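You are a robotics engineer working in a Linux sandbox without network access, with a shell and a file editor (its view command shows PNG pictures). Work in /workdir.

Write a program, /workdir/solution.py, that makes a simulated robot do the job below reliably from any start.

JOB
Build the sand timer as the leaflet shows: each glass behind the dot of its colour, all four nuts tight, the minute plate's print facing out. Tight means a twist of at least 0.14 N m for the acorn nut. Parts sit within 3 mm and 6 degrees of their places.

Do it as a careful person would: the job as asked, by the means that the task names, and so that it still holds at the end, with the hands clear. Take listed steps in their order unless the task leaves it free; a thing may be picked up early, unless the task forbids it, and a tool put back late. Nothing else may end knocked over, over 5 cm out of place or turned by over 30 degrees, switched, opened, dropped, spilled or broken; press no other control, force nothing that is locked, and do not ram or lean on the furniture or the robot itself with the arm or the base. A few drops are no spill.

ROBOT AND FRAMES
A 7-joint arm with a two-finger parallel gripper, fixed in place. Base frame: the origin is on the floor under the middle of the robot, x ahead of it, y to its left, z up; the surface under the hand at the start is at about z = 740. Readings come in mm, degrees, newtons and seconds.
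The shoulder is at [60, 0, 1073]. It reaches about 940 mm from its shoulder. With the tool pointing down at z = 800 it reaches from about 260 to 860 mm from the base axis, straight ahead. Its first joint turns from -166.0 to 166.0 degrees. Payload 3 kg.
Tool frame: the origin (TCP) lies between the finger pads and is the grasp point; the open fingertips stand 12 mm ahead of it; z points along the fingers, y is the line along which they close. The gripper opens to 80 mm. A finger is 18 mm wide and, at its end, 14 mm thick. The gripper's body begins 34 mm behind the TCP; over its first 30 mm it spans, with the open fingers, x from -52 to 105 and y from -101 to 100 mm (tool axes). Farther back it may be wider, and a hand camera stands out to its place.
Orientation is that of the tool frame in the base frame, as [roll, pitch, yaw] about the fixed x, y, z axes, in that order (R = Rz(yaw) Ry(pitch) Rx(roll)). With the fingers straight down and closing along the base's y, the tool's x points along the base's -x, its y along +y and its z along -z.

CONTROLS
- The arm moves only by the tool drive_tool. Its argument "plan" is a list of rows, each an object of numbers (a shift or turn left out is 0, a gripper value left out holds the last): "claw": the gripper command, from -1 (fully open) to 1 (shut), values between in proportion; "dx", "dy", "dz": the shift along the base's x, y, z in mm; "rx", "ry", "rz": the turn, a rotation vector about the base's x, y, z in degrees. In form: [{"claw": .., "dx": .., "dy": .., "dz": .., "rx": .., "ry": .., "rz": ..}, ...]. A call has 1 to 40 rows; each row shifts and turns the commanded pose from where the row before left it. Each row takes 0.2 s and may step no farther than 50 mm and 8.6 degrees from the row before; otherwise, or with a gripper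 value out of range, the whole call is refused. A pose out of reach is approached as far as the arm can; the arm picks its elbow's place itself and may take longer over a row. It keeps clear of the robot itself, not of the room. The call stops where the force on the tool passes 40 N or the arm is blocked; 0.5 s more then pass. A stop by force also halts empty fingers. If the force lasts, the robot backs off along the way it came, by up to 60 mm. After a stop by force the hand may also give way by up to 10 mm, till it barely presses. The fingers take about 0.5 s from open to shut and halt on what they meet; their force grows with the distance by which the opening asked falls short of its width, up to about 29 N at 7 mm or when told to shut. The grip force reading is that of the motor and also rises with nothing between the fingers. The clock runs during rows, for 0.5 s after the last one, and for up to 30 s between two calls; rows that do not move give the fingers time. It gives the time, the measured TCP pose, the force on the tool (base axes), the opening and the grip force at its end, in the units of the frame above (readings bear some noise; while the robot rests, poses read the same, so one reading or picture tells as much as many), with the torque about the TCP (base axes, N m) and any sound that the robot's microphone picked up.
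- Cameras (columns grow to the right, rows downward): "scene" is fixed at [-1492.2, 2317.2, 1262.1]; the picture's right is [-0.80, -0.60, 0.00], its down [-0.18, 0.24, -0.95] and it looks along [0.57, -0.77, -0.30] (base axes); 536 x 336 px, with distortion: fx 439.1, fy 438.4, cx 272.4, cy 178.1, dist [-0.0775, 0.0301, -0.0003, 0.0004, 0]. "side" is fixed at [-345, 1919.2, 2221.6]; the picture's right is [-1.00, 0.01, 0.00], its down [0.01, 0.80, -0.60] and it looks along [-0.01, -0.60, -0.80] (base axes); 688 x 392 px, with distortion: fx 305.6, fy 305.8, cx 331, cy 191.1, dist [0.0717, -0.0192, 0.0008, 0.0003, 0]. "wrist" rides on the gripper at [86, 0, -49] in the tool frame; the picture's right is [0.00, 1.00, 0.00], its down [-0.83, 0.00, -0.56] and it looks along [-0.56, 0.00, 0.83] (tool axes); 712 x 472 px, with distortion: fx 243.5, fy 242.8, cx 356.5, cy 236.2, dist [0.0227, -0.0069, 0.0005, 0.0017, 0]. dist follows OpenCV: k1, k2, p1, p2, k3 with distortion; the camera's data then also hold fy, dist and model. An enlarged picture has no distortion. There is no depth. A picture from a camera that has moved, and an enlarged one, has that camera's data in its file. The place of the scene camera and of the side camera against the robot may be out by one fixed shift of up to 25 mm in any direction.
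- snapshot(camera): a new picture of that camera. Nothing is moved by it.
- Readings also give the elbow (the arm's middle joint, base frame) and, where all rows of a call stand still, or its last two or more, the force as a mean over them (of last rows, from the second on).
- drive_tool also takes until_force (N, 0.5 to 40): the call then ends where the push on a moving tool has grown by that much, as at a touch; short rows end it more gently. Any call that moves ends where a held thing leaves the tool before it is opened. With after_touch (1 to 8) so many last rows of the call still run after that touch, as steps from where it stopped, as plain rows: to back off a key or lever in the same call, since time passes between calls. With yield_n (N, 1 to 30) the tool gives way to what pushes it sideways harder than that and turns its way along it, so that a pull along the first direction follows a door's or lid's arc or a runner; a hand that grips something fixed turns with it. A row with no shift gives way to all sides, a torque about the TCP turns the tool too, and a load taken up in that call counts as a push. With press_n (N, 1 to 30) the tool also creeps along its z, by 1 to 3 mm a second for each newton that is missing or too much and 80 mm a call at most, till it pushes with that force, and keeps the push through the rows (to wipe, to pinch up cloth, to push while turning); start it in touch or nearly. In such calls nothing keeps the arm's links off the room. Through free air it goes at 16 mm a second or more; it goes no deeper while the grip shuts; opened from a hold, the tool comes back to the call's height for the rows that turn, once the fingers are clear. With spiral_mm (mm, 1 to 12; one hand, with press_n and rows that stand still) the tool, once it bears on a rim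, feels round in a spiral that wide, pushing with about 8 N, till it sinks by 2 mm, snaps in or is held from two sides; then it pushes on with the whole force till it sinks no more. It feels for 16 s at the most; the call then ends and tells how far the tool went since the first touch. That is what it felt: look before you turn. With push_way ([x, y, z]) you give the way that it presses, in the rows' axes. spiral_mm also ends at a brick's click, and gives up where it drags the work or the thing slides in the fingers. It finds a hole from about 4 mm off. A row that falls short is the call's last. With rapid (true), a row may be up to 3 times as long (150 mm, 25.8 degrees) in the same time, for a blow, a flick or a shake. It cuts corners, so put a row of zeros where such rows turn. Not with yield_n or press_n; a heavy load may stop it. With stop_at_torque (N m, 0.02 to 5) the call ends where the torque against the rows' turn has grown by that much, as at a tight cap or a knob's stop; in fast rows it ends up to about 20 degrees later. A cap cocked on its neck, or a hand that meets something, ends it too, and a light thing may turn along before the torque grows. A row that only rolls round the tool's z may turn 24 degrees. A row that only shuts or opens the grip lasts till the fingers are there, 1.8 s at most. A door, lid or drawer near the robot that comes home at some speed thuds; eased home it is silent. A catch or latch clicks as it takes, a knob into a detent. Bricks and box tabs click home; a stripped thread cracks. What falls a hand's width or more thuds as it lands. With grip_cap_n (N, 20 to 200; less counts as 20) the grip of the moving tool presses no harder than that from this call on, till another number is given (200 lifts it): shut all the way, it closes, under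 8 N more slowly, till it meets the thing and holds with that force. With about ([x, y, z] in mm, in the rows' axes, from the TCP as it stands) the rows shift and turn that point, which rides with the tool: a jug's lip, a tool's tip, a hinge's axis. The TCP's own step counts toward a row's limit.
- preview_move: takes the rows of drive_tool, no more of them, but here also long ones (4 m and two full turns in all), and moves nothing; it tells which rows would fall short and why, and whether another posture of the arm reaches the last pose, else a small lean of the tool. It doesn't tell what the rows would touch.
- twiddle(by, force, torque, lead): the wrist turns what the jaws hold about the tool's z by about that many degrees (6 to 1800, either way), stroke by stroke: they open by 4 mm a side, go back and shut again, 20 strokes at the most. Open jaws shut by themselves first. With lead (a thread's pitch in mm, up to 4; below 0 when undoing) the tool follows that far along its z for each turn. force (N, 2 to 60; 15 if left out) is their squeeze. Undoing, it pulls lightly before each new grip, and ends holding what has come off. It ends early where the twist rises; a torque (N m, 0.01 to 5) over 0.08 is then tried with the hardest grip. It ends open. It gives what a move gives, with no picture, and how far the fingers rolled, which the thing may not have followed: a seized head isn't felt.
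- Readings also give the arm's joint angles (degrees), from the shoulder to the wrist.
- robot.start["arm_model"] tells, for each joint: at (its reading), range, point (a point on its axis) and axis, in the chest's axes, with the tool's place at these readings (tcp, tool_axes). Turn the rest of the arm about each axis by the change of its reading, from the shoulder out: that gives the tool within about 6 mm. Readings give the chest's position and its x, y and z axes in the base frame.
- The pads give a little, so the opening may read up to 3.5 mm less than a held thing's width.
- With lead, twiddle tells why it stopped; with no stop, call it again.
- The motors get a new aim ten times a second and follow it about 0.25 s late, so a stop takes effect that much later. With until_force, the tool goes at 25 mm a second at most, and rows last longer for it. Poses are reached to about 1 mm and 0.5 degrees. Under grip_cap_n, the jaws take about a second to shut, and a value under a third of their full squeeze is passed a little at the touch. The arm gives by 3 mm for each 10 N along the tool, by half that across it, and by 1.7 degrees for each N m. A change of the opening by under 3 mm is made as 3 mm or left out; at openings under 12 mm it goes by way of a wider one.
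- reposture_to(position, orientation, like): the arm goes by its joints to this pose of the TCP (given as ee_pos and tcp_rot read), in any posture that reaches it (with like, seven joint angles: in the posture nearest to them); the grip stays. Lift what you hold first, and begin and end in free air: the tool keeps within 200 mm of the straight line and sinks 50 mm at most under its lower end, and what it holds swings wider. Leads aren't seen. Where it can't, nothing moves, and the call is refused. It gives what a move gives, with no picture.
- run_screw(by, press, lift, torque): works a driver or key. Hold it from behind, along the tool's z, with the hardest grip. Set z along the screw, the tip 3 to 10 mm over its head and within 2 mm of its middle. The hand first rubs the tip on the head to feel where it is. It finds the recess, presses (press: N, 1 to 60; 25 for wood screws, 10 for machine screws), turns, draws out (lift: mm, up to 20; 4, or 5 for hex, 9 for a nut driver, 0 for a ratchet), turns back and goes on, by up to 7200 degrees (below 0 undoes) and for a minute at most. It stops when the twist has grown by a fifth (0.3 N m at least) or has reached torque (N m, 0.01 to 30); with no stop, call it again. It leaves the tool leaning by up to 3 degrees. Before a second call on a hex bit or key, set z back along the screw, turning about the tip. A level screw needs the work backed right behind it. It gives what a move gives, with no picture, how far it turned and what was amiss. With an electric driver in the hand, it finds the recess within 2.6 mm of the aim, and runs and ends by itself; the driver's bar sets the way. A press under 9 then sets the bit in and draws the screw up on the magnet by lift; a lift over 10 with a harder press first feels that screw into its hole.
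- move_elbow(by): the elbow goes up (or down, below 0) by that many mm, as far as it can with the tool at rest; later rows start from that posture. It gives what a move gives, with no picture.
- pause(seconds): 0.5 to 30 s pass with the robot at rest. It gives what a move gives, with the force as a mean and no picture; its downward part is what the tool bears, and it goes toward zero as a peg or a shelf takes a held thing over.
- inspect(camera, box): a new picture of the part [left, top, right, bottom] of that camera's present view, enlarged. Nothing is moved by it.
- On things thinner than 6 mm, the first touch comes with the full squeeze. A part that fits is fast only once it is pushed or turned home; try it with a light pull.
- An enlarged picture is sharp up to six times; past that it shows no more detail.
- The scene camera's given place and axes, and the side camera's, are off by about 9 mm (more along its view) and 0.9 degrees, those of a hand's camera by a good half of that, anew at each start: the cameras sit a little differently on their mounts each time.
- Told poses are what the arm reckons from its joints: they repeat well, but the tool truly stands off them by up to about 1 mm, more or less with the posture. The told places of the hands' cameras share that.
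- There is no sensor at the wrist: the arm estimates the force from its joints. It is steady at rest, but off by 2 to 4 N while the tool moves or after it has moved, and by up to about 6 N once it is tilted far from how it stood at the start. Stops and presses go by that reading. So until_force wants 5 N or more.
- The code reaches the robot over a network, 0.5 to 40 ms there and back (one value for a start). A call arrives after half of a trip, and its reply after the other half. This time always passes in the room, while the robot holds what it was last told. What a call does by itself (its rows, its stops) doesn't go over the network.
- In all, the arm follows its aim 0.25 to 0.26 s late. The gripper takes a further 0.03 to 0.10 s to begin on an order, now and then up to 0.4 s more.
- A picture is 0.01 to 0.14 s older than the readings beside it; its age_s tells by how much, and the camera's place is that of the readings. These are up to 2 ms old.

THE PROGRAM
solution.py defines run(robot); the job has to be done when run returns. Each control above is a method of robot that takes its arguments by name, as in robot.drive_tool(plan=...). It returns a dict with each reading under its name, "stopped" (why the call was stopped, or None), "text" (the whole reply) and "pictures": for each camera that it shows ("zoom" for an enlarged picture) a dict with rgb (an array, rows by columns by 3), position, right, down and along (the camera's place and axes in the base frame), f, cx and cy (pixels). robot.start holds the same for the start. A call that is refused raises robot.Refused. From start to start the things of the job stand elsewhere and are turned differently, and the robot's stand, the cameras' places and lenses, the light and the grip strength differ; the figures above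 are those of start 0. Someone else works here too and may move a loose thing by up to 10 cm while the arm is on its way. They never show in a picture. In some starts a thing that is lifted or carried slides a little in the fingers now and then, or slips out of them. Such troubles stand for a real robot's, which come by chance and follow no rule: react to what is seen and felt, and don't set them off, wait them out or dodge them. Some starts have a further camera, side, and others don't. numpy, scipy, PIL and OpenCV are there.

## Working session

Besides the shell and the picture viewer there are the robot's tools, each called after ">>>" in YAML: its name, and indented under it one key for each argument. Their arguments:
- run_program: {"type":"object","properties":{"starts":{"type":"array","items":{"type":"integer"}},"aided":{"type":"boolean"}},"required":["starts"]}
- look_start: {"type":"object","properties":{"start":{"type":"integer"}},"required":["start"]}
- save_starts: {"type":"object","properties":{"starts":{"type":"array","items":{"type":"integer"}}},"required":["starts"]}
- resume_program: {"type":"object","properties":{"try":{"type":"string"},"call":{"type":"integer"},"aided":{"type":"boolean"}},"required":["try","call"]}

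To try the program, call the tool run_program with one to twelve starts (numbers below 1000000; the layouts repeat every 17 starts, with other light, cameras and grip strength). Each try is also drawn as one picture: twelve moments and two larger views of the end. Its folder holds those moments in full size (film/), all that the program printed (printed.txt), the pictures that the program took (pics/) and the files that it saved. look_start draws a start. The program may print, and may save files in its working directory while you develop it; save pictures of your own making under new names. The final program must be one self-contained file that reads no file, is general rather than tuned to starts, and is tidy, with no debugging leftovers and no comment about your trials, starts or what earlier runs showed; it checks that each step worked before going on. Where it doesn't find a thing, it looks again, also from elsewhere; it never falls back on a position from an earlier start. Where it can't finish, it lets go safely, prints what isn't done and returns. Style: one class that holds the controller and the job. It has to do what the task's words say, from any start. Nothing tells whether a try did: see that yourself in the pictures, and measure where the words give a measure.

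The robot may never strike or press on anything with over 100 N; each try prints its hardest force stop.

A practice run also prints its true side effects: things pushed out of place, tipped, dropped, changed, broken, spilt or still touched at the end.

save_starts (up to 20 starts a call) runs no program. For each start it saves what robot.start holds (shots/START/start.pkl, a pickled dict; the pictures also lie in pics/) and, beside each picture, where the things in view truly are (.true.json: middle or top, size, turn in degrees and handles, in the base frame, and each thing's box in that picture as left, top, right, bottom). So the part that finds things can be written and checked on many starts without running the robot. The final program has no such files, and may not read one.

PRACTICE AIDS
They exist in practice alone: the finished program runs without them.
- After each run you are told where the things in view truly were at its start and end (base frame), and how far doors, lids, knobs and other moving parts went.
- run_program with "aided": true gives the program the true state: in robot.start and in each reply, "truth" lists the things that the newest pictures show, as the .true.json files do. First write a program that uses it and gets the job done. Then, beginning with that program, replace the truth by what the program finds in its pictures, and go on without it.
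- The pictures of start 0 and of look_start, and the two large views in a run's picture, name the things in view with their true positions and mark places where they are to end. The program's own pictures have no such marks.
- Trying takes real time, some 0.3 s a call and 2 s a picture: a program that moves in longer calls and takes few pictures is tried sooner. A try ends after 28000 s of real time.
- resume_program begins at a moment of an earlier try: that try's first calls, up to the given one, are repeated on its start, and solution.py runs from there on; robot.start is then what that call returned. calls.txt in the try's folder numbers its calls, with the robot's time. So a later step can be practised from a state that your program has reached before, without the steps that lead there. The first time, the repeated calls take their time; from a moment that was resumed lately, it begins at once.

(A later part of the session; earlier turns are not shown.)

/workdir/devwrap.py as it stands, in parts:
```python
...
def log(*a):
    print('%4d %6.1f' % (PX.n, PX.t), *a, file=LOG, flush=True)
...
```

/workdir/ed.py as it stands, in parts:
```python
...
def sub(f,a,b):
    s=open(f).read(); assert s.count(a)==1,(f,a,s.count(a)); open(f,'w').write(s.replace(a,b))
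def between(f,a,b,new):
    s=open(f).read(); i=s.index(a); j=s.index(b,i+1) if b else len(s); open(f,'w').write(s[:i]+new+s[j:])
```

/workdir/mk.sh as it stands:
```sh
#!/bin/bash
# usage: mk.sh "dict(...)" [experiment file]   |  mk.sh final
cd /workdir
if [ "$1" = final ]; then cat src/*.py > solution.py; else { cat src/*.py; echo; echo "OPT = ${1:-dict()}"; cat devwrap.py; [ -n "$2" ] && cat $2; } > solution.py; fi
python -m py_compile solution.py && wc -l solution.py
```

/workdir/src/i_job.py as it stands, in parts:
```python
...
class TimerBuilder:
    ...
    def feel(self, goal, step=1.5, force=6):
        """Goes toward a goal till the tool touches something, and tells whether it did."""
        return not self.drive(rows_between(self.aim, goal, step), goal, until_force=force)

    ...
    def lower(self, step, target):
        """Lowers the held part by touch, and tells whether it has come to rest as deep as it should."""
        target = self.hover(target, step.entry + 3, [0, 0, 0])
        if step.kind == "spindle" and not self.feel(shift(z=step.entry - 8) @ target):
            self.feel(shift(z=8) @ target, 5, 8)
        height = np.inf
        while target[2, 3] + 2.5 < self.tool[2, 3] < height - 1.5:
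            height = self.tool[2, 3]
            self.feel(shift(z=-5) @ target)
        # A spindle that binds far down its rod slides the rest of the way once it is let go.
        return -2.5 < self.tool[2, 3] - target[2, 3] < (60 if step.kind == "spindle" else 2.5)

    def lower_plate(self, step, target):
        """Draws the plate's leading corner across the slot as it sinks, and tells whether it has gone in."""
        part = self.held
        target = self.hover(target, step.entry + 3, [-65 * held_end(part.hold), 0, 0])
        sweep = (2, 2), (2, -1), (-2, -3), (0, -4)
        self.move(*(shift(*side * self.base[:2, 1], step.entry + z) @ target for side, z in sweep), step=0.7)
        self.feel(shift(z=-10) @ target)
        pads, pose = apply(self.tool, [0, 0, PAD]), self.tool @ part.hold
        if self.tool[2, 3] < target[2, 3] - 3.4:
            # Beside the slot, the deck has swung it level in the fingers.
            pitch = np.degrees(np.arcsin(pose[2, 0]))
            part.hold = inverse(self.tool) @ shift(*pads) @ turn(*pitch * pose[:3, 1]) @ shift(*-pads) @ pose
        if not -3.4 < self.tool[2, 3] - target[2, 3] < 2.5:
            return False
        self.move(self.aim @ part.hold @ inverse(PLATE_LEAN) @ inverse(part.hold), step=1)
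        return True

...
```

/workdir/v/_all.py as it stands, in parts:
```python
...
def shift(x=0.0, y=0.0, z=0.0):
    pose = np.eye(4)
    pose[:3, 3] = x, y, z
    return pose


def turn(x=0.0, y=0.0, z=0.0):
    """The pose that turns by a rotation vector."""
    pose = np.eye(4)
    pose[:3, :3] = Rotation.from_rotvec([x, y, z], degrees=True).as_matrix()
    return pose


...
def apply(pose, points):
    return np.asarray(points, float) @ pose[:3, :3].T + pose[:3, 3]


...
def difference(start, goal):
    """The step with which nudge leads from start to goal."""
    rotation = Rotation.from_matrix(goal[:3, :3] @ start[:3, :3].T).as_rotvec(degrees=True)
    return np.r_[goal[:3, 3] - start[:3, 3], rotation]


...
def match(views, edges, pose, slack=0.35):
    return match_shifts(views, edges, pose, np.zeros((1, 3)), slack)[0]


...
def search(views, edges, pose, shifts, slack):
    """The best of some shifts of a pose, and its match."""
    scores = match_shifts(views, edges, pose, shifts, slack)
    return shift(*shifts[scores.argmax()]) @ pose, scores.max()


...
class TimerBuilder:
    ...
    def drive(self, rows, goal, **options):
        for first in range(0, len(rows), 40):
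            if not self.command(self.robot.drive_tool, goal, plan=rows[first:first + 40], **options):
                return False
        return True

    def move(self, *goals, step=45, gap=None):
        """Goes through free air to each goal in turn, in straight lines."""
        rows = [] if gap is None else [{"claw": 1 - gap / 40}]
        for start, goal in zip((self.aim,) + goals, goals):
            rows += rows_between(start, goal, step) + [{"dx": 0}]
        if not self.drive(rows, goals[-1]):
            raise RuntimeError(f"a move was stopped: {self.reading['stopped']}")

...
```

```bash
cd /workdir; for r in 023_start160 022_start158; do echo == $r; grep -n "INSTALL top" -A70 runs/$r/log.txt | cut -c1-220 | grep -v "held\|pre-err\|drive_tool" | head -40; done; ls runs/023_start160 | grep ck | tr '\n' ' '
```

```text
== 023_start160
298: 397  506.1 INSTALL top at [  0.   -0.  118.7] tilt [-0.1  0. ] merit -0
299- 397  506.1   path [50, 50, 50, 50, 50, 155, 155, 155, 155, 155, 155, 155, 155, 155, 175, 175] cpu 0.3
300- 399  511.3   carried in 5.2 joints off [-10.5   0.3  10.7  -0.3  -4.    0.4   2.6] err [-0.6 -0.3 -0.8  0.2 -0.1 -0.2]
305- 405  518.1   feel True short by [ -1.   -0.7 -13.3] [-0.  -0.2  0. ] F [0.6, 0.3, 4.1]
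307- 406  519.4   feel True short by [ -0.9  -0.7 -13.3] [-0.1 -0.3  0. ] F [0.3, 0.1, 3.4]
311- 412  526.7   feel True short by [  0.1   0.1 -13.6] [-0.   0.2  0.1] F [-0.7, -2.1, 4.2]
313- 413  527.9   feel True short by [  0.1   0.1 -13.6] [-0.   0.2  0.1] F [-1.3, -2.0, 4.4]
317- 419  534.0   feel True short by [ -0.1   0.4 -23. ] [-0.   0.1 -0.4] F [0.9, -1.1, 5.0]
319- 420  536.6   feel True short by [ -0.5   1.2 -13.2] [-0.   0.1 -0.1] F [1.5, -1.4, 2.8]
321- 421  537.9   feel True short by [ -0.3   1.2 -13.1] [-0.   0.1 -0.1] F [0.5, -0.9, 3.5]
325- 427  545.4   feel True short by [  0.6  -1.5 -13.3] [-0.  -0.2  0.2] F [-0.9, 0.3, 3.0]
327- 428  546.6   feel True short by [  0.6  -1.4 -13.3] [-0.  -0.2  0.2] F [-0.6, 0.0, 3.9]
331- 434  553.0   feel True short by [ -0.9   0.5 -22.5] [ 0.4 -0.   0.2] F [0.2, -0.4, 1.3]
333- 435  554.8   feel True short by [ -0.7   0.9 -19.5] [0.3 0.3 0.1] F [2.4, -0.4, 2.6]
335- 436  556.8   feel True short by [ -1.    0.9 -14.6] [-0.5  0.1 -0.1] F [3.7, -0.6, 1.0]
337- 437  558.1   feel True short by [ -1.1   0.9 -13.3] [-0.4  0.2 -0.1] F [4.8, -0.8, 0.5]
341- 443  564.4   feel True short by [  1.   -1.3 -23.3] [ 0.1 -0.1  0.1] F [-1.0, -0.4, 3.6]
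343- 444  565.7   feel True short by [  0.8  -1.3 -23.3] [ 0.2 -0.1 -0.1] F [-0.5, 0.1, 2.9]
347- 450  573.0   feel True short by [  0.1   0.7 -13.3] [-0.  -0.2  0.1] F [-1.1, 0.2, 3.9]
349- 451  574.3   feel True short by [  0.    0.7 -13.3] [-0.  -0.2 -0. ] F [-0.2, 0.6, 3.4]
353- 457  581.8   feel True short by [  0.4  -0.3 -13.6] [ 0.3 -0.1 -0. ] F [0.0, 0.0, 2.2]
355- 458  583.0   feel True short by [  0.4  -0.3 -13.5] [ 0.3 -0.1 -0. ] F [0.0, -0.3, 2.2]
359- 464  589.1   feel True short by [ -0.2   0.8 -22.5] [ 0.   0.3 -0.1] F [-1.1, 0.0, 0.9]
361- 465  590.6   feel True short by [ -0.2   0.5 -18.8] [ 0.1  0.3 -0.1] F [-1.0, -0.6, 1.1]
363- 466  592.3   feel True short by [ -0.4   0.8 -14.2] [ 0.1  0.3 -0.1] F [-1.0, -1.0, 2.1]
365- 467  593.6   feel True short by [ -0.5   0.9 -13.4] [-0.   0.1 -0.1] F [-0.8, -3.0, 2.9]
== 022_start158
329: 503  620.3 INSTALL top at [ -0.   -0.  118.7] tilt [-0.1  0. ] merit -1
334- 511  630.0   feel True short by [  0.4   0.1 -13.2] [-0.1  0.1 -0.1] F [0.4, -0.4, 1.2]
336- 512  631.1   feel True short by [  0.4   0.1 -13.2] [-0.1  0.2  0. ] F [0.4, -0.4, 1.9]
340- 518  639.9   feel True short by [-0.7  0.2 -4.6] [-0.  -0.   0.1] F [1.1, -0.5, -0.4]
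341- 519  640.8   grip 60 -> 60.4 0.1
342- 521  641.9   base score 0.81 d [ 0.5 -0.3 -0.5 -0. ] TRUE-est [ 0.4 -0.5 -0.4] yaw 159.0 tilt 0
343- 522  641.9   check 0.85 [-0.  -0.  -0.1]
344- 522  641.9 -- cpu 1.7
345- 523  644.0 TAKE nut yellow [ 589.6 -156.2  754.1] upright tilt [0. 0.] merit -2
346- 526  648.6   sight nut match 0.91 d [0.1 0.  0.  0.  0.  0. ] TRUE-est [170.3 276.2   6.9] yaw -85.0 tilt 0
347- 528  650.4   sight nut match 0.90 d [0.6 0.5 0.  0.  0.  0. ] TRUE-est [169.6 275.7   6.9] yaw -85.0 tilt 0
348- 530  653.0   feel False short by [ 0.6 -0.2 -0.3] [-0.2 -0.2  0. ] F [1.2, -0.9, -1.1]
349- 531  653.9   grip 0 -> 20.9 38.3
350- 533  657.3 -- cpu 1.0
351- 533  657.3 INSTALL nut at [-80.   28.  135.7] tilt [0.1 0. ] merit -1
352- 536  660.1   base score 0.77 d [ 0.  -0.2  0.1  0. ] TRUE-est [ 0.4 -0.3 -0.5] yaw 159.0 tilt 0
354- 539  661.6   rod 0.77 d [-0.4  0.6  0. ] TRUE-est [ 0.7 -0.9 -0.5] yaw 159.0 tilt 0
358- 543  665.5   feel True short by [-0.2  0.1 -4.7] [-0.2  0.   0.1] F [2.2, -1.5, -1.2]
359- 544  683.9    twiddle pos [646.1, 33.2, 889.9] F [2.0, 0.8, -0.3] gap 34.2  ['fingers rolled: 360.0']
360- 545  683.9   check 0.86 [-1.1 -1.8  4.3]
362- 547  753.4    twiddle pos [645.4, 32.4, 887.3] F [1.5, -0.2, -1.4] gap 33.7  ['fingers rolled: 1080.0']
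363- 548  753.4   check 0.90 [-1.  -1.2  1.1]
365- 550  805.9    twiddle pos [645.2, 31.2, 884.9] F [0.9, -0.5, 0.9] gap 32.6 the twist at the wrist rose to the torque asked for ['fingers rolled: 544.0']
366- 551  805.9   check 0.88 [ 1.3  0.9 -0.8]
368- 553  817.8    twiddle pos [646.2, 31.6, 884.8] F [1.2, 0.0, -1.5] gap 32.6 the twist at the wrist rose to the torque asked for ['fingers rolled: 1.0']
369- 554  817.8   check 0.87 [-0.2 -0.3 -0.7]
370- 555  819.1   grip 36 -> 35.5 0.0
371- 557  820.4   base score 0.88 d [ 0.2  0.1 -0.4 -1. ] TRUE-est [ 0.2  0.2 -0.1] yaw 158.0 tilt 0
372- 558  820.4   check 0.93 [ 0.6  0.8 -1. ]
373- 558  820.4 -- cpu 2.5
374- 559  822.5 TAKE nut yellow [ 510.9 -104.9  754.1] upright tilt [0. 0.] merit -2
375- 562  825.7   sight nut match 0.91 d [0.3 0.7 0.  0.  0.  0. ] TRUE-est [248.8 224.1   6.9] yaw -85.0 tilt 0
376- 564  827.5   sight nut match 0.91 d [0.6 0.3 0.  0.  0.  0. ] TRUE-est [248.2 223.8   6.9] yaw -85.0 tilt 0
377- 566  830.1   feel False short by [-0.1 -0.5 -0.1] [ 0.1 -0.1 -0.1] F [0.5, -0.1, -0.1]
378- 567  831.0   grip 0 -> 21.1 38.2
379- 569  834.4 -- cpu 0.8
380- 569  834.4 INSTALL nut at [ 80.   28.  135.7] tilt [0.1 0. ] merit -2
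381- 572  837.3   base score 0.86 d [ 0.3 -0.2  0.1 -0.1] TRUE-est [-0.1  0.4 -0.3] yaw 158.0 tilt 0
383- 575  838.8   rod 0.78 d [-0.8  0.5  0. ] TRUE-est [ 0.7 -0.1 -0.3] yaw 158.0 tilt 0
387- 579  842.7   feel True short by [ 0.2  0.1 -4.9] [0.  0.1 0. ] F [0.0, -0.3, 0.0]
ck0000.pkl ck0062.pkl ck0071.pkl ck0085.pkl ck0095.pkl ck0109.pkl ck0119.pkl ck0134.pkl ck0144.pkl ck0158.pkl ck0168.pkl ck0182.pkl ck0192.pkl ck0207.pkl ck0217.pkl ck0231.pkl ck0241.pkl ck0255.pkl ck0265.pkl ck0279.pkl ck0289.pkl ck0305.pkl ck0315.pkl ck0331.pkl ck0341.pkl ck0357.pkl ck0367.pkl ck0383.pkl ck0397.pkl ck0478.pkl 
```

```bash
cd /workdir; for r in runs/02[23]_*; do echo == $r; grep "INSTALL top" -A70 $r/log.txt | awk '/-- cpu/{exit} /feel/{print}' | cut -c1-150; done | head -80
```

```text
== runs/022_start153
 506  628.3   feel True short by [-0.1  0.4 -5. ] [-0.1  0.1 -0. ] F [0.5, -0.7, 0.0]
== runs/022_start155
 492  601.1   feel True short by [-0.3 -0.5 -4.7] [ 0.  -0.1 -0.1] F [0.0, -0.8, 2.1]
== runs/022_start157
 492  597.4   feel True short by [-0.4 -0.3 -5.8] [-0.   0.1 -0.1] F [0.1, -0.7, 1.7]
== runs/022_start158
 511  630.0   feel True short by [  0.4   0.1 -13.2] [-0.1  0.1 -0.1] F [0.4, -0.4, 1.2]
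 512  631.1   feel True short by [  0.4   0.1 -13.2] [-0.1  0.2  0. ] F [0.4, -0.4, 1.9]
 518  639.9   feel True short by [-0.7  0.2 -4.6] [-0.  -0.   0.1] F [1.1, -0.5, -0.4]
== runs/023_start159
 452  543.9   feel True short by [-0.2  0.9 -4.9] [0.1 0.  0.1] F [-2.1, -1.4, 3.1]
== runs/023_start160
 405  518.1   feel True short by [ -1.   -0.7 -13.3] [-0.  -0.2  0. ] F [0.6, 0.3, 4.1]
 406  519.4   feel True short by [ -0.9  -0.7 -13.3] [-0.1 -0.3  0. ] F [0.3, 0.1, 3.4]
 412  526.7   feel True short by [  0.1   0.1 -13.6] [-0.   0.2  0.1] F [-0.7, -2.1, 4.2]
 413  527.9   feel True short by [  0.1   0.1 -13.6] [-0.   0.2  0.1] F [-1.3, -2.0, 4.4]
 419  534.0   feel True short by [ -0.1   0.4 -23. ] [-0.   0.1 -0.4] F [0.9, -1.1, 5.0]
 420  536.6   feel True short by [ -0.5   1.2 -13.2] [-0.   0.1 -0.1] F [1.5, -1.4, 2.8]
 421  537.9   feel True short by [ -0.3   1.2 -13.1] [-0.   0.1 -0.1] F [0.5, -0.9, 3.5]
 427  545.4   feel True short by [  0.6  -1.5 -13.3] [-0.  -0.2  0.2] F [-0.9, 0.3, 3.0]
 428  546.6   feel True short by [  0.6  -1.4 -13.3] [-0.  -0.2  0.2] F [-0.6, 0.0, 3.9]
 434  553.0   feel True short by [ -0.9   0.5 -22.5] [ 0.4 -0.   0.2] F [0.2, -0.4, 1.3]
 435  554.8   feel True short by [ -0.7   0.9 -19.5] [0.3 0.3 0.1] F [2.4, -0.4, 2.6]
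 436  556.8   feel True short by [ -1.    0.9 -14.6] [-0.5  0.1 -0.1] F [3.7, -0.6, 1.0]
 437  558.1   feel True short by [ -1.1   0.9 -13.3] [-0.4  0.2 -0.1] F [4.8, -0.8, 0.5]
 443  564.4   feel True short by [  1.   -1.3 -23.3] [ 0.1 -0.1  0.1] F [-1.0, -0.4, 3.6]
 444  565.7   feel True short by [  0.8  -1.3 -23.3] [ 0.2 -0.1 -0.1] F [-0.5, 0.1, 2.9]
 450  573.0   feel True short by [  0.1   0.7 -13.3] [-0.  -0.2  0.1] F [-1.1, 0.2, 3.9]
 451  574.3   feel True short by [  0.    0.7 -13.3] [-0.  -0.2 -0. ] F [-0.2, 0.6, 3.4]
 457  581.8   feel True short by [  0.4  -0.3 -13.6] [ 0.3 -0.1 -0. ] F [0.0, 0.0, 2.2]
 458  583.0   feel True short by [  0.4  -0.3 -13.5] [ 0.3 -0.1 -0. ] F [0.0, -0.3, 2.2]
 464  589.1   feel True short by [ -0.2   0.8 -22.5] [ 0.   0.3 -0.1] F [-1.1, 0.0, 0.9]
 465  590.6   feel True short by [ -0.2   0.5 -18.8] [ 0.1  0.3 -0.1] F [-1.0, -0.6, 1.1]
 466  592.3   feel True short by [ -0.4   0.8 -14.2] [ 0.1  0.3 -0.1] F [-1.0, -1.0, 2.1]
 467  593.6   feel True short by [ -0.5   0.9 -13.4] [-0.   0.1 -0.1] F [-0.8, -3.0, 2.9]
== runs/023_start162
 459  550.6   feel True short by [-0.8 -0.7 -5.7] [-0.2  0.1  0.2] F [-0.4, -0.7, 1.8]
== runs/023_start163
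 403  497.0   feel True short by [ 1.3  0.1 -5.1] [0.  0.2 0.1] F [-0.1, 1.9, 1.2]
== runs/023_start164
 476  601.2   feel True short by [-0.6  0.  -9.7] [ 0.1  0.4 -0.2] F [0.2, -1.0, 0.7]
 477  602.4   feel True short by [-0.5  0.  -9.6] [ 0.1 -0.2 -0.1] F [0.6, -0.6, 0.2]
 483  611.2   feel True short by [-0.7  0.6 -5.2] [-0.1  0.2  0.3] F [0.6, -0.6, 0.5]
== runs/023_start165
 501  604.6   feel True short by [-0.1 -0.6 -5.9] [-0.4 -0.2 -0.2] F [-2.5, 0.5, -2.9]
== runs/023_start166
 455  594.0   feel True short by [-0.9  0.2 -5.2] [-0.  -0.  -0.2] F [-1.5, -0.1, 0.3]
== runs/023_start167
 411  498.4   feel True short by [-0.4 -0.1 -5. ] [-0.   0.1 -0.1] F [0.8, -2.1, 0.6]
```

```bash
cd /workdir; sed -n 280,306p runs/023_start160/log.txt | cut -c1-200; sed -n 366,385p runs/023_start160/log.txt | cut -c1-200; ls runs/023_start160/o03[89]* runs/023_start160/o040*; grep "check" runs/023_start160/log.txt | cut -c1-80; cat mont.py
```

```text
 373  472.7   base score 0.94 d [-0.1  0.1  0.1  0. ] TRUE-est [ 0.4 -0.3 -0.6] yaw 94.0 tilt 0
 374  472.7   held spindle match 0.81 -> 0.85 d [ 0.5 -0.3 -0.2 -0.   0.   0. ] free 0.84 [ 0.1 -0.  -0.1] TRUE-est [-0.1  0.8 -1.3] yaw 153.0 tilt 0
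 375  474.6   pre-err [ 0.6 -0.   0.4 -0.2 -0.2 -0. ] F [0.1, -0.3, 3.3]
 377  477.7   feel False short by [ 0.7 -0.2  0.5] [-0.2 -0.2 -0. ] F [0.6, -0.3, 3.6]
 378  482.2   feel False short by [-0.2 -0.4  1.7] [-0.2 -0.3 -0. ] F [1.0, 1.3, 3.7]
 379  484.2    drive_tool pos [641.4, 58.3, 855.9] F [0.5, -0.4, 5.0] gap 16.7 stopped in row 8: the force on the tool changed by as much as was aske []
 379  484.2   feel True short by [-0.3 -0.3 -5.9] [-0.2 -0.3 -0. ] F [0.5, -0.4, 5.0]
 380  485.2   grip 28 -> 27.7 0.0
 382  486.3   base score 0.96 d [0.3 0.1 0.1 0. ] TRUE-est [ 0.1 -0.4 -0.7] yaw 94.0 tilt 0
 383  486.3   check 0.89 [ 0.  -0.5  0.5]
 383  486.3 -- cpu 2.1
 384  488.4 TAKE top walnut [ 713.1 -189.3  763.4] upright tilt [-0.3 -0.4] merit -8
 387  492.3   base score 0.99 d [-0.4  0.1 -0.1  0. ] TRUE-est [ 0.5 -0.5 -0.5] yaw 94.0 tilt 0
 391  499.2   sight top match 0.96 d [ 0.2 -0.2  0.9 -0.3  0.3 -0.1] TRUE-est [-0.3 -0.5 -0.3] yaw 84.0 tilt 0
 393  500.9   sight top match 0.97 d [-0.2 -0.2 -0.1  0.   0.2 -0. ] TRUE-est [-0.1 -0.3 -0.2] yaw 84.0 tilt 0
 395  503.6   feel False short by [-0.3 -0.1 -0.4] [-0.2 -0.2  0.2] F [-0.1, -0.5, 3.1]
 396  505.0   grip 0 -> 49.5 29.8
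 397  506.1 -- cpu 1.3
 397  506.1 INSTALL top at [  0.   -0.  118.7] tilt [-0.1  0. ] merit -0
 397  506.1   path [50, 50, 50, 50, 50, 155, 155, 155, 155, 155, 155, 155, 155, 155, 175, 175] cpu 0.3
 399  511.3   carried in 5.2 joints off [-10.5   0.3  10.7  -0.3  -4.    0.4   2.6] err [-0.6 -0.3 -0.8  0.2 -0.1 -0.2]
 400  511.3   held top match 0.81 -> 0.98 d [-0.  -0.4 -0.4  0.1 -0.  -0.2] free 0.98 [ 0. -0. -0.] TRUE-est [-0.5 -0.  -0.1] yaw 95.0 tilt 0
 402  512.6   held top match 0.95 -> 0.97 d [ 0.2  0.   0.   0.   0.  -0. ] free 0.97 [ 0.  0. -0.] TRUE-est [ 0.2 -0.2  0.2] yaw 94.0 tilt 0
 403  514.2   pre-err [-0.6 -0.3 -0.1  0.2 -0.   0.1] F [0.1, 0.5, 3.0]
 405  518.1    drive_tool pos [607.6, 135.4, 880.5] F [0.6, 0.3, 4.1] gap 49.5 stopped in row 12: the force on the tool changed by as much as was ask []
 405  518.1   feel True short by [ -1.   -0.7 -13.3] [-0.  -0.2  0. ] F [0.6, 0.3, 4.1]
 406  519.4    drive_tool pos [607.5, 135.4, 880.5] F [0.3, 0.1, 3.4] gap 49.5 stopped in row 4: the force on the tool changed by as much as was aske []
 470  595.7   held top match 0.84 -> 0.96 d [0.3 0.3 0.1 0.  0.  0. ] free 0.96 [-0.  0.  0.] TRUE-est [0.2 0.1 0.2] yaw 94.0 tilt 0
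 471  597.2   pre-err [ 0.2 -1.1 -0.4  0.1  0.2 -0. ] F [-0.1, 0.9, 1.9]
 473  601.1    drive_tool pos [606.8, 134.2, 879.9] F [0.3, 0.5, 0.7] gap 49.5 stopped in row 12: the force on the tool changed by as much as was ask []
 473  601.1   feel True short by [ -0.3  -1.2 -12.9] [ 0.1  0.2 -0. ] F [0.3, 0.5, 0.7]
 474  603.1    drive_tool pos [606.8, 134.3, 873.3] F [1.1, -0.2, 2.1] gap 49.5 stopped in row 7: the force on the tool changed by as much as was aske []
 474  603.1   feel True short by [-0.3 -1.3 -6.3] [ 0.1 -0.3 -0. ] F [1.1, -0.2, 2.1]
 475  604.0   grip 60 -> 60.5 0.0
 477  605.2   base score 0.87 d [-0.4 -0.6 -0.3  0. ] TRUE-est [ 1.   0.1 -0.2] yaw 94.0 tilt 0
 478  605.2   check 0.86 [ 0.1 -0.1  0.1]
 478  605.2 -- cpu 5.2
runs/023_start160/o0382_base.jpg
runs/023_start160/o0383_fitted_spindle.jpg
runs/023_start160/o0387_base.jpg
runs/023_start160/o0391_sight_top.jpg
runs/023_start160/o0393_sight_top.jpg
runs/023_start160/o0400_held_top.jpg
runs/023_start160/o0402_held_top.jpg
runs/023_start160/o0409_held_top.jpg
  85   90.8   check 0.86 [ 0.1 -0.  -0.4]
 109  120.3   check 0.88 [-0.1  0.6 -0.5]
 134  153.0   check 0.89 [-0.4 -0.1 -0.4]
 158  183.8   check 0.88 [-0.2  0.1  0.8]
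 182  215.3   check 0.90 [0.2 0.2 1.1]
 207  257.6   check 0.91 [-0.8  0.8  0.6]
 231  287.2   check 0.99 [1.  0.1 0.7]
 255  315.4   check 0.98 [-0.5  0.2  0.2]
 279  344.6   check 0.98 [0.8 0.6 0.4]
 305  381.7   check 0.62 [0.4 1.1 0. ]
 331  415.9   check 0.82 [-0.7  0.3  0.5]
 357  451.6   check 0.87 [-0.1  0.4  0.2]
 383  486.3   check 0.89 [ 0.  -0.5  0.5]
 478  605.2   check 0.86 [ 0.1 -0.1  0.1]
import sys,cv2,numpy as np
# usage: mont.py out cols w [r] files...
out=sys.argv[1]; cols=int(sys.argv[2]); w=int(sys.argv[3]); fs=sys.argv[4:]
rot=fs[0]=='r'
if rot: fs=fs[1:]
ims=[]
for f in fs:
    im=cv2.imread(f)
    if rot: im=im[::-1,::-1]
    im=cv2.resize(im,(w,int(w*im.shape[0]/im.shape[1])),interpolation=cv2.INTER_CUBIC if w>im.shape[1] else cv2.INTER_AREA)
    cv2.putText(im,f.split('/')[-1][:-4],(3,12),0,0.45,(0,0,255),1); ims.append(im)
h=max(i.shape[0] for i in ims)
ims=[np.pad(i,((0,h-i.shape[0]),(0,0),(0,0))) for i in ims]
while len(ims)%cols: ims.append(ims[0]*0)
cv2.imwrite(out,np.vstack([np.hstack(ims[i:i+cols]) for i in range(0,len(ims),cols)]))
```

```bash
cd /workdir; python mont.py v/a.png 2 600 runs/023_start160/o0279_fitted_cap.jpg runs/023_start160/o0387_base.jpg runs/023_start160/o0402_held_top.jpg runs/023_start160/o0478_fitted_top.jpg; ls runs/023_start160 | grep -v "^o0\|^v0\|^ck"; sed -n 395,408p runs/023_start160/calls.txt | cut -c1-200
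```

```text
calls.txt
film
film.png
log.txt
pics
printed.txt
solution.py
395 503.6 s drive_tool
396 505.0 s drive_tool
397 506.1 s drive_tool
398 507.3 s drive_tool
399 511.3 s drive_tool
400 511.3 s inspect
401 512.6 s drive_tool
402 512.7 s inspect
403 514.2 s drive_tool
404 515.2 s drive_tool
405 518.1 s drive_tool
406 519.4 s drive_tool
407 520.5 s drive_tool
408 521.4 s drive_tool
```

View /workdir/v/a.png

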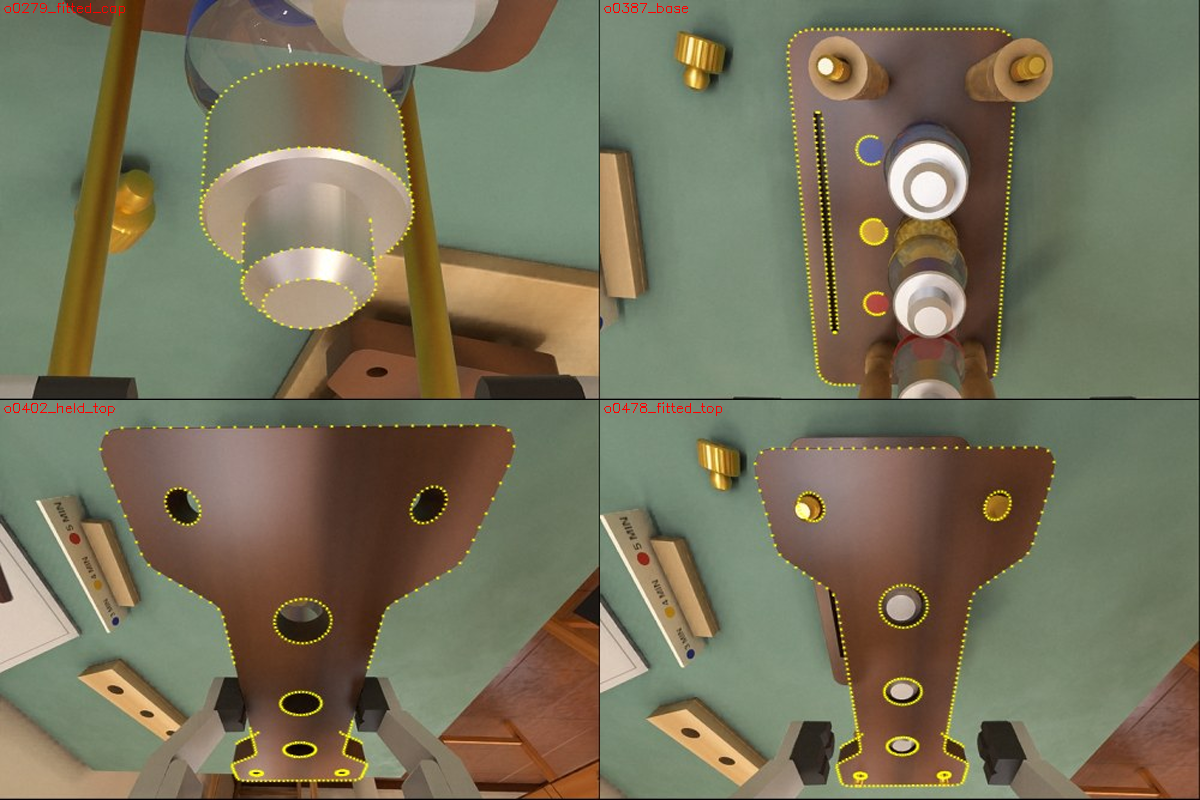

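```bash
cd /workdir; cat > exp16.py <<'E'
def experiment(b):
    b.aim = b.tool; z0 = b.tool[2, 3]; p0 = b.tool
    def rep(tag): print(tag, 'd', difference(p0, b.tool), 'F', b.reading['ft_force'], 'M', b.reading['moment'], b.reading['stopped'])
    rep('start')
    for dz in (1, 2, 3, 4):
        b.drive([{'dz': -1}, {'dx': 0}, {'dx': 0}], None); rep('push %d' % dz)
E
./mk.sh "dict(resume='/workdir/runs/023_start160/ck0397.pkl')" exp16.py
```

```text
2038 solution.py
```

>>> resume_program:
  try: "023_start160"
  call: 406
  aided: true

```text
start 160: the program ran to its end; ended at 524 s after 4 calls; force stops 0; side effects: timer top is still touched; picture: runs/024_start160/film.png
truly, at the start (base frame, mm): timer base middle [620.0, 135.0, 808.0], turned 94.0 degrees; cork seat middle [546.0, 363.0, 750.0], turned -5.0 degrees; blue sand glass middle [838.0, 410.0, 793.0], turned 111.0 degrees; steel cap middle [671.0, 534.0, 753.0], turned 166.0 degrees; cork seat middle [491.0, 128.0, 750.0], turned 143.0 degrees; yellow sand glass middle [764.0, 262.0, 787.0], turned -94.0 degrees; steel cap middle [709.0, 438.0, 753.0], turned -161.0 degrees; cork seat middle [562.0, 437.0, 750.0], turned 103.0 degrees; red sand glass middle [813.0, 476.0, 793.0], turned 111.0 degrees; steel cap middle [621.0, 287.0, 753.0], turned -91.0 degrees; spindle middle [807.0, -106.0, 796.0], turned 89.0 degrees; spindle middle [806.0, -166.0, 796.0], turned 89.0 degrees; spindle middle [804.0, -226.0, 796.0], turned 89.0 degrees; spindle middle [803.0, -286.0, 796.0], turned 89.0 degrees; timer top middle [713.0, -189.0, 764.0], turned 84.0 degrees; minute plate middle [805.0, 148.0, 761.0], turned -91.0 degrees
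truly, at the end (base frame, mm): timer base middle [620.0, 135.0, 808.0], turned 94.0 degrees; blue sand glass middle [611.0, 89.0, 807.0], turned 0.0 degrees; cork seat middle [604.0, 181.0, 764.0], turned -32.0 degrees; yellow sand glass middle [608.0, 135.0, 807.0], turned -110.0 degrees; steel cap middle [612.0, 89.0, 856.0], turned -97.0 degrees; spindle middle [585.0, 53.0, 810.0], turned 102.0 degrees; spindle middle [630.0, 217.0, 810.0], turned 123.0 degrees; spindle middle [574.0, 212.0, 810.0], turned 164.0 degrees; timer top middle [608.0, 135.0, 872.0], turned 94.0 degrees; minute plate middle [805.0, 148.0, 761.0], turned -91.0 degrees; acorn nut middle [735.0, 54.0, 750.0], turned 165.0 degrees; slotted block middle [805.0, 148.0, 747.0], turned -91.0 degrees; holder block middle [838.0, 410.0, 750.0], turned -69.0 degrees; timer leaflet middle [982.0, 43.0, 873.0], turned -89.0 degrees; peg board middle [753.0, -195.0, 760.0], turned -91.0 degrees
start d [0. 0. 0. 0. 0. 0.] F [0.3, 0.1, 3.4] M [-0.01, 0.08, 0.18] stopped in row 4: the force on the tool changed by as much as was asked; the commanded pose now lies on the row's line, as far along as the tool got
push 1 d [ 0.   0.  -0.1 -0.   0.1  0. ] F [0.4, 0.0, 6.2] M [0.03, 0.15, 0.13] None
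push 2 d [ 0.1  0.  -0.1 -0.   0.1  0. ] F [-0.5, -0.1, 8.5] M [-0.19, 0.21, 0.02] None
push 3 d [ 0.1  0.  -0.2 -0.   0.2  0. ] F [-0.9, 0.1, 11.0] M [-0.24, 0.29, 0.14] None
push 4 d [ 0.2  0.  -0.2 -0.   0.2  0. ] F [-0.8, 0.3, 10.9] M [-0.25, 0.29, 0.16] None
done 13/19 sim 524 real 15 cpu 1
```

```bash
cd /workdir; cat > exp16.py <<'E'
def experiment(b):
    b.aim = b.tool; z0 = b.tool[2, 3]; p0 = b.tool
    def rep(tag): print(tag, 'd', difference(p0, b.tool), 'F', b.reading['ft_force'], 'M', b.reading['moment'], b.reading['stopped'])
    for r in (1.5, 2.5):
        for a in range(0, 360, 45):
            b.move(shift(*apply(turn(z=a), [r, 0, -1.5])) @ p0, step=1); rep('r %.1f a %d' % (r, a))
E
./mk.sh "dict(resume='/workdir/runs/023_start160/ck0397.pkl')" exp16.py
```

```text
2038 solution.py
```

>>> resume_program:
  try: "023_start160"
  call: 406
  aided: true

```text
start 160: the program ran to its end; ended at 538 s after 16 calls; force stops 0; side effects: timer top is still touched; picture: runs/025_start160/film.png
truly, at the start (base frame, mm): timer base middle [620.0, 135.0, 808.0], turned 94.0 degrees; cork seat middle [546.0, 363.0, 750.0], turned -5.0 degrees; blue sand glass middle [838.0, 410.0, 793.0], turned 111.0 degrees; steel cap middle [671.0, 534.0, 753.0], turned 166.0 degrees; cork seat middle [491.0, 128.0, 750.0], turned 143.0 degrees; yellow sand glass middle [764.0, 262.0, 787.0], turned -94.0 degrees; steel cap middle [709.0, 438.0, 753.0], turned -161.0 degrees; cork seat middle [562.0, 437.0, 750.0], turned 103.0 degrees; red sand glass middle [813.0, 476.0, 793.0], turned 111.0 degrees; steel cap middle [621.0, 287.0, 753.0], turned -91.0 degrees; spindle middle [807.0, -106.0, 796.0], turned 89.0 degrees; spindle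 middle [806.0, -166.0, 796.0], turned 89.0 degrees; spindle middle [804.0, -226.0, 796.0], turned 89.0 degrees; spindle middle [803.0, -286.0, 796.0], turned 89.0 degrees; timer top middle [713.0, -189.0, 764.0], turned 84.0 degrees; minute plate middle [805.0, 148.0, 761.0], turned -91.0 degrees
truly, at the end (base frame, mm): timer base middle [620.0, 135.0, 808.0], turned 94.0 degrees; steel cap middle [608.0, 134.0, 856.0], turned 173.0 degrees; red sand glass middle [604.0, 181.0, 807.0], turned 175.0 degrees; steel cap middle [612.0, 89.0, 856.0], turned -97.0 degrees; spindle middle [585.0, 53.0, 810.0], turned 102.0 degrees; spindle middle [630.0, 217.0, 810.0], turned 123.0 degrees; spindle middle [574.0, 212.0, 810.0], turned 164.0 degrees; timer top middle [608.0, 134.0, 871.0], turned 94.0 degrees; minute plate middle [805.0, 148.0, 761.0], turned -91.0 degrees; acorn nut middle [735.0, 54.0, 750.0], turned 165.0 degrees; slotted block middle [805.0, 148.0, 747.0], turned -91.0 degrees; timer leaflet middle [982.0, 43.0, 873.0], turned -89.0 degrees; holder block middle [838.0, 410.0, 750.0], turned -69.0 degrees; peg board middle [753.0, -195.0, 760.0], turned -91.0 degrees
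r 1.5 a 0 d [ 0.2 -0.1 -0.5  0.3  0.1  0.1] F [-2.3, -0.7, 4.9] M [0.21, 0.05, 0.21] None
r 1.5 a 45 d [ 0.2  0.1 -1.6 -0.3 -0.3  0.1] F [-1.1, -3.1, 2.3] M [0.01, 0.01, 0.17] None
r 1.5 a 90 d [ 0.2  0.1 -1.7 -0.3 -0.3  0.1] F [-0.6, -3.6, 3.2] M [0.05, 0.0, 0.19] None
r 1.5 a 135 d [-0.4  0.2 -1.6 -0.2 -0.5  0.1] F [2.1, -3.5, 2.4] M [0.06, -0.02, 0.18] None
r 1.5 a 180 d [-0.5  0.  -1.5 -0.2 -0.5  0.1] F [2.9, -1.6, 2.0] M [0.11, -0.04, 0.18] None
r 1.5 a 225 d [-0.9 -0.7 -1.5 -0.2 -0.5  0.2] F [2.9, -0.4, 2.3] M [0.19, -0.04, 0.16] None
r 1.5 a 270 d [-0.7 -1.2 -1.8 -0.2 -0.4  0.1] F [1.1, 0.0, 2.2] M [0.18, 0.04, 0.16] None
r 1.5 a 315 d [ 0.1 -1.3 -1.1 -0.2 -0.4  0.1] F [-0.6, -1.6, 1.4] M [0.17, -0.01, 0.07] None
r 2.5 a 0 d [ 0.7 -0.5 -1.7 -0.2 -0.2  0.2] F [-3.5, -2.7, 2.3] M [0.16, 0.03, 0.21] None
r 2.5 a 45 d [ 0.7 -0.4 -1.8 -0.3 -0.2  0.2] F [-3.4, -5.9, 1.9] M [0.09, -0.01, 0.23] None
r 2.5 a 90 d [-0.2  0.  -1.5 -0.3 -0.4  0.1] F [0.3, -5.4, 0.1] M [0.06, -0.07, 0.33] None
r 2.5 a 135 d [-0.5  0.  -1.4 -0.3 -0.6  0.1] F [4.0, -5.3, 0.5] M [0.06, -0.13, 0.3] None
r 2.5 a 180 d [-1.1 -0.5 -1.2 -0.2 -0.6  0.1] F [4.6, -1.8, 0.2] M [0.04, -0.01, 0.25] None
r 2.5 a 225 d [-1.  -1.  -1.  -0.1 -0.5  0.1] F [4.1, 0.5, 0.1] M [0.01, 0.08, 0.16] None
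r 2.5 a 270 d [-0.5 -1.6 -0.9 -0.1 -0.5  0.1] F [1.0, 2.6, 0.8] M [0.0, 0.01, 0.13] None
r 2.5 a 315 d [ 0.4 -1.7 -1.1 -0.1 -0.3  0.1] F [-2.9, 1.6, 1.8] M [-0.07, -0.08, 0.08] None
done 13/19 sim 538 real 55 cpu 1
```

```bash
cd /workdir; cat > t28.py <<'E'
import glob,re,collections
st=collections.defaultdict(list)
for f in sorted(glob.glob('runs/02[23]_*/log.txt')):
    cur=None
    for l in open(f):
        if 'INSTALL' in l: cur=[l.split()[3],0,[]]
        elif cur and 'pre-err' in l: cur[1]+=1
        elif cur and ' feel ' in l:
            cur[2].append(float(re.search(r'by \[(.*?)\]',l).group(1).split()[2]))
        elif cur and ('-- cpu' in l or 'twiddle' in l):
            st[cur[0]].append((cur[1],cur[2])); cur=None
for k,v in st.items():
    print(k,collections.Counter(x[0] for x in v))
    for x in v:
        if x[0]>1 and k!='top': print('     ',x)
E
python t28.py
```

```text
seat Counter({1: 30, 2: 5, 5: 1, 0: 1})
      (5, [-11.5, -11.3, -11.7, -11.5, -11.9, -11.9, -12.2, -12.2, -5.0])
      (2, [-11.6, -11.5, -5.0])
      (2, [-11.6, -11.3, -4.8])
      (2, [-11.9, -11.6, -5.1])
      (2, [-12.4, -12.2, -4.9])
      (2, [-12.4, -12.4, -5.5])
glass Counter({1: 35, 2: 1})
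      (2, [-8.0, -8.0, -5.5])
cap Counter({1: 36, 0: 1})
spindle Counter({1: 48, 0: 3})
top Counter({1: 9, 2: 2, 10: 1})
nut Counter({1: 14, 0: 3})
plate Counter({5: 1, 3: 1})
      (5, [-6.1, -6.7])
      (3, [-7.8])
```

```bash
cd /workdir; for r in 022_start153 022_start155; do echo == $r; grep "INSTALL plate" -A60 runs/$r/log.txt | grep -v drive_tool | cut -c1-190 | head -48; done
```

```text
== 022_start153
 792 1608.3 INSTALL plate at [-50.8 -56.7  20.5] tilt [28.7 -5. ] merit -8
 795 1612.2   base score 0.94 d [ 0.6 -0.2 -0.1  0.1] TRUE-est [-0.1  0.7 -0.7] yaw 168.0 tilt 0
 796 1612.2   held plate match 0.66 -> 0.97 d [-0.  -0.6  0.1  0.1 -0.  -0.1] free 0.97 [ 0.  -0.  -0.1] TRUE-est [0.  1.2 1.3] yaw 168.0 tilt 8
 798 1613.7   base score 0.89 d [0.1 0.3 0.8 0.1] TRUE-est [-0.2  0.4 -1.5] yaw 168.0 tilt 0
 799 1613.7   held plate match 0.94 -> 0.97 d [ 0.   0.2 -0.   0.  -0.  -0. ] free 0.97 [ 0.1 -0.  -0.1] TRUE-est [-0.1  0.4  1. ] yaw 168.0 tilt 8
 800 1615.5   pre-err [ 0.2  0.2 -0.   0.1 -0.1 -0.1] F [1.9, 1.0, -0.5]
 802 1621.7   pre-err [ 0.5 -0.5 -0.5 -0.2 -0.3  0. ] F [4.0, 1.8, 2.7]
 803 1624.1   feel True short by [ 0.4  0.2 -6.1] [-0.1  0.1 -0.1] F [1.5, 1.8, -0.4]
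 806 1626.5   base score 0.92 d [-0.5 -0.  -0.2 -0. ] TRUE-est [ 0.3  0.5 -1.3] yaw 168.0 tilt 0
 807 1626.5   held plate match 0.96 -> 0.96 d [-0.   0.  -0.   0.  -0.  -0.1] free 0.96 [ 0.  -0.  -0.1] TRUE-est [ 2.  -0.1 -3.7] yaw 169.0 tilt 12
 808 1628.2   pre-err [-0.5 -0.4  0.3  0.  -0.  -0. ] F [1.3, 0.8, -0.4]
 810 1634.4   pre-err [-0.5 -1.5 -1.1 -0.1 -0.5  0.1] F [1.2, 0.3, 0.8]
 811 1636.8   feel True short by [-0.8 -0.7 -6.7] [ 0.  -0.4 -0.1] F [2.0, 2.5, 0.9]
 812 1638.2   pre-err [ 0.5  0.  -0.4  0.1  0.5  0.3] F [2.2, 2.3, 0.0]
 813 1639.1   grip 13 -> 13.2 0.0
 814 1640.2 -- cpu 2.1
 815 1642.3 PUSH
 818 1645.8   base score 0.93 d [ 0.6 -0.4 -0.8 -0.3] TRUE-est [-0.4  0.8 -0.5] yaw 168.0 tilt 0
 819 1645.8   check plate 0.97 -1 42 sway 0.1 TRUE-est [43.2 -9.2  6. ] yaw 168.0 tilt 5
 824 1656.8   feel False short by [ 0.3 -0.4  0.4] [ 0.1 -0.2 -0. ] F [0.9, -1.4, -0.4]
 825 1663.1   feel True short by [-1.8  0.4 -1. ] [ 0.1 -0.2 -0. ] F [3.8, -1.6, -1.4]
 826 1664.5   pre-err [ 0.7 -0.2  0.8  0.   0.   0. ] F [-0.8, -0.3, -1.9]
 826 1664.5 -- cpu 0.7
 827 1666.8 PUSH
 830 1671.4   base score 0.94 d [-0.1  0.1 -0.2 -0. ] TRUE-est [-0.3  0.8 -0.3] yaw 168.0 tilt 0
 831 1671.4   check plate 0.99 0 0 sway 0.2 TRUE-est [-0.7  0.8  0.2] yaw 168.0 tilt 0
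 831 1671.4 -- cpu 0.7
== 022_start155
 719 1469.3 INSTALL plate at [-50.8 -56.7  20.5] tilt [28.3 -5. ] merit -13
 722 1474.1   base score 0.94 d [0.1 0.3 0.1 0. ] TRUE-est [-0.6 -0.6 -0.7] yaw 71.0 tilt 0
 723 1474.1   held plate match 0.95 -> 0.97 d [ 0.   0.1 -0.   0.1 -0.  -0.1] free 1.00 [ 1.1 -0.  -0.1] TRUE-est [-0.4  0.5  0.6] yaw 71.0 tilt 8
 725 1476.2   base score 0.84 d [-0.1 -0.1  0.7  0.4] TRUE-est [-0.6 -0.6 -1.4] yaw 71.0 tilt 0
 726 1476.2   held plate match 0.89 -> 1.00 d [ 0.8 -0.3  0.4  0.1 -0.  -0.1] free 1.00 [ 0.2 -0.  -0.1] TRUE-est [-0.2 -1.1  0.3] yaw 71.0 tilt 8
 727 1477.9   pre-err [ 0.1 -0.1  0.   0.2 -0.1  0.1] F [0.9, -1.5, 1.7]
 729 1484.1   pre-err [-0.2 -0.  -0.2  0.2 -0.1  0.1] F [0.6, -1.0, 0.5]
 730 1486.2   feel True short by [-0.2  0.4 -7.8] [-0.2  0.1  0.1] F [1.5, -1.5, 3.0]
 731 1487.5   pre-err [ 0.4 -0.1 -0.2  0.1 -0.1 -0.3] F [0.5, -2.7, 0.8]
 732 1488.4   grip 13 -> 13.3 0.2
 733 1489.5 -- cpu 1.3
 734 1491.5 PUSH
 737 1498.2   base score 0.87 d [ 0.1 -0.3 -0.6 -0.1] TRUE-est [-0.6 -0.3 -0.8] yaw 70.0 tilt 0
 738 1498.2   check plate 0.99 -1 48 sway 0.7 TRUE-est [-17.  -46.3   5.7] yaw 71.0 tilt 6
 743 1509.3   feel False short by [ 0.   0.  -0.1] [-0.2 -0.1  0.1] F [2.3, 0.4, 2.2]
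 744 1516.1   feel True short by [-0.3  2.  -0.3] [-0.2 -0.   0.1] F [0.6, -1.9, 2.5]
 745 1517.6   pre-err [-0.2 -0.7 -0.1  0.   0.   0. ] F [0.6, 1.6, -0.8]
 745 1517.6 -- cpu 0.8
 746 1519.9 PUSH
 749 1524.9   base score 0.87 d [-0.2  0.1 -0.1 -0. ] TRUE-est [-0.4 -0.4 -0.7] yaw 70.0 tilt 0
 750 1524.9   check plate 0.98 0 0 sway 0.6 TRUE-est [ 0.2  0.7 -0.2] yaw 71.0 tilt 0
 750 1524.9 -- cpu 0.7
```

```bash
cd /workdir; cat > t29.py <<'E'
import glob,re,collections,os
takes=collections.Counter(); slips=collections.Counter()
for f in sorted(glob.glob('runs/0*_*/log.txt')):
    if 'runs/024' in f or 'runs/025' in f: continue
    n=0; out=[]; last=None; kinds=[]
    for l in open(f):
        m=re.match(r'\s*(\d+)\s+([\d.]+) (.*)',l)
        if not m: continue
        t=float(m.group(2)); r=m.group(3)
        if r.startswith('TAKE'): kind=r.split()[1]
        if r.strip().startswith('grip 0 ->') and float(r.split()[3])>1.5 and 'kind' in dir(): n+=1; last=t; kinds.append(kind); takes[kind]+=1
        if 'slipped' in r: out.append('%s#%d+%.1fs@%.0f'%(r.split()[2],n,t-last,t)); slips[r.split()[2]]+=1
    print(f.split('/')[1],n,out)
print(takes,slips)
E
python t29.py
```

```text
016_start0 15 []
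016_start1 13 []
016_start3 13 []
016_start8 13 []
017_start18 10 ['cap#8+2.5s@285']
017_start20 15 ['top#14+26.8s@530']
017_start28 15 []
017_start85 15 ['top#15+93.9s@628']
018_start102 26 []
018_start103 15 []
018_start105 17 []
018_start110 15 []
019_start120 2 []
019_start122 1 []
019_start127 1 []
019_start128 2 []
020_start120 1 []
020_start122 1 []
020_start127 1 []
020_start128 2 []
021_start137 1 []
021_start139 1 []
021_start144 1 []
021_start145 2 []
022_start153 28 ['cap#8+3.3s@298', 'nut#19+5.0s@829']
022_start155 23 []
022_start157 23 ['seat#3+5.3s@150', 'nut#18+4.8s@808', 'nut#23+1.3s@1305']
022_start158 22 ['spindle#14+5.4s@495', 'nut#22+3.2s@1243']
023_start159 15 ['spindle#13+4.3s@442']
023_start160 14 []
023_start162 15 ['spindle#12+1.0s@406']
023_start163 14 []
023_start164 15 []
023_start165 16 ['cap#7+4.6s@260', 'spindle#11+3.9s@396']
023_start166 17 []
023_start167 14 []
Counter({'spindle': 99, 'seat': 80, 'cap': 78, 'glass': 76, 'nut': 45, 'top': 20, 'plate': 16}) Counter({'nut': 4, 'spindle': 4, 'cap': 3, 'top': 2, 'seat': 1})
```

```bash
cd /workdir; cp -r src src_v4; cat ed.py; python - <<'E'
from ed import *
between(I,'''        height = np.inf
        while target[2, 3] + 2.5 < self.tool[2, 3] < height - 1.5:''','''        # A spindle that binds far down''','''        self.sink(target)
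        for radius in (2, 2.7):
            if step.kind != "spindle" and self.tool[2, 3] > target[2, 3] + 2.5:
                # Stirred under a light push, a part that has caught on a rim slips off it.
                middle = shift(z=self.tool[2, 3] - target[2, 3] - 1.5) @ target
                self.move(*(shift(*apply(turn(z=a), [radius, 0, 0])) @ middle for a in range(0, 361, 45)), middle, step=1.1)
                self.sink(target)
''')
sub(I,'''    def lower_plate(self''','''    def sink(self, target):
        """Feels down to a target, and again after each touch for as long as that gains depth."""
        height = np.inf
        while target[2, 3] + 2.5 < self.tool[2, 3] < height - 1.5:
            height = self.tool[2, 3]
            self.feel(shift(z=-5) @ target)

    def lower_plate(self''')
E
grep -n "def lower(" -A28 src/i_job.py; ./mk.sh "dict(resume='/workdir/runs/023_start160/ck0397.pkl', until='nut')"
```

```text
F='/workdir/src/f_scene.py'; H='/workdir/src/h_plan.py'; I='/workdir/src/i_job.py'; C='/workdir/src/c_shapes.py'; D='/workdir/src/d_vision.py'; G='/workdir/src/g_arm.py'; W='/workdir/devwrap.py'
def sub(f,a,b):
    s=open(f).read(); assert s.count(a)==1,(f,a,s.count(a)); open(f,'w').write(s.replace(a,b))
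def between(f,a,b,new):
    s=open(f).read(); i=s.index(a); j=s.index(b,i+1) if b else len(s); open(f,'w').write(s[:i]+new+s[j:])
512:    def lower(self, step, target):
513-        """Lowers the held part by touch, and tells whether it has come to rest as deep as it should."""
514-        target = self.hover(target, step.entry + 3, [0, 0, 0])
515-        if step.kind == "spindle" and not self.feel(shift(z=step.entry - 8) @ target):
516-            self.feel(shift(z=8) @ target, 5, 8)
517-        self.sink(target)
518-        for radius in (2, 2.7):
519-            if step.kind != "spindle" and self.tool[2, 3] > target[2, 3] + 2.5:
520-                # Stirred under a light push, a part that has caught on a rim slips off it.
521-                middle = shift(z=self.tool[2, 3] - target[2, 3] - 1.5) @ target
522-                self.move(*(shift(*apply(turn(z=a), [radius, 0, 0])) @ middle for a in range(0, 361, 45)), middle, step=1.1)
523-                self.sink(target)
524-        # A spindle that binds far down its rod slides the rest of the way once it is let go.
525-        return -2.5 < self.tool[2, 3] - target[2, 3] < (60 if step.kind == "spindle" else 2.5)
526-
527-    def sink(self, target):
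528-        """Feels down to a target, and again after each touch for as long as that gains depth."""
529-        height = np.inf
530-        while target[2, 3] + 2.5 < self.tool[2, 3] < height - 1.5:
531-            height = self.tool[2, 3]
532-            self.feel(shift(z=-5) @ target)
533-
534-    def lower_plate(self, step, target):
535-        """Draws the plate's leading corner across the slot as it sinks, and tells whether it has gone in."""
536-        part = self.held
537-        target = self.hover(target, step.entry + 3, [-65 * held_end(part.hold), 0, 0])
538-        sweep = (2, 2), (2, -1), (-2, -3), (0, -4)
539-        self.move(*(shift(*side * self.base[:2, 1], step.entry + z) @ target for side, z in sweep), step=0.7)
540-        self.feel(shift(z=-10) @ target)
2042 solution.py
```

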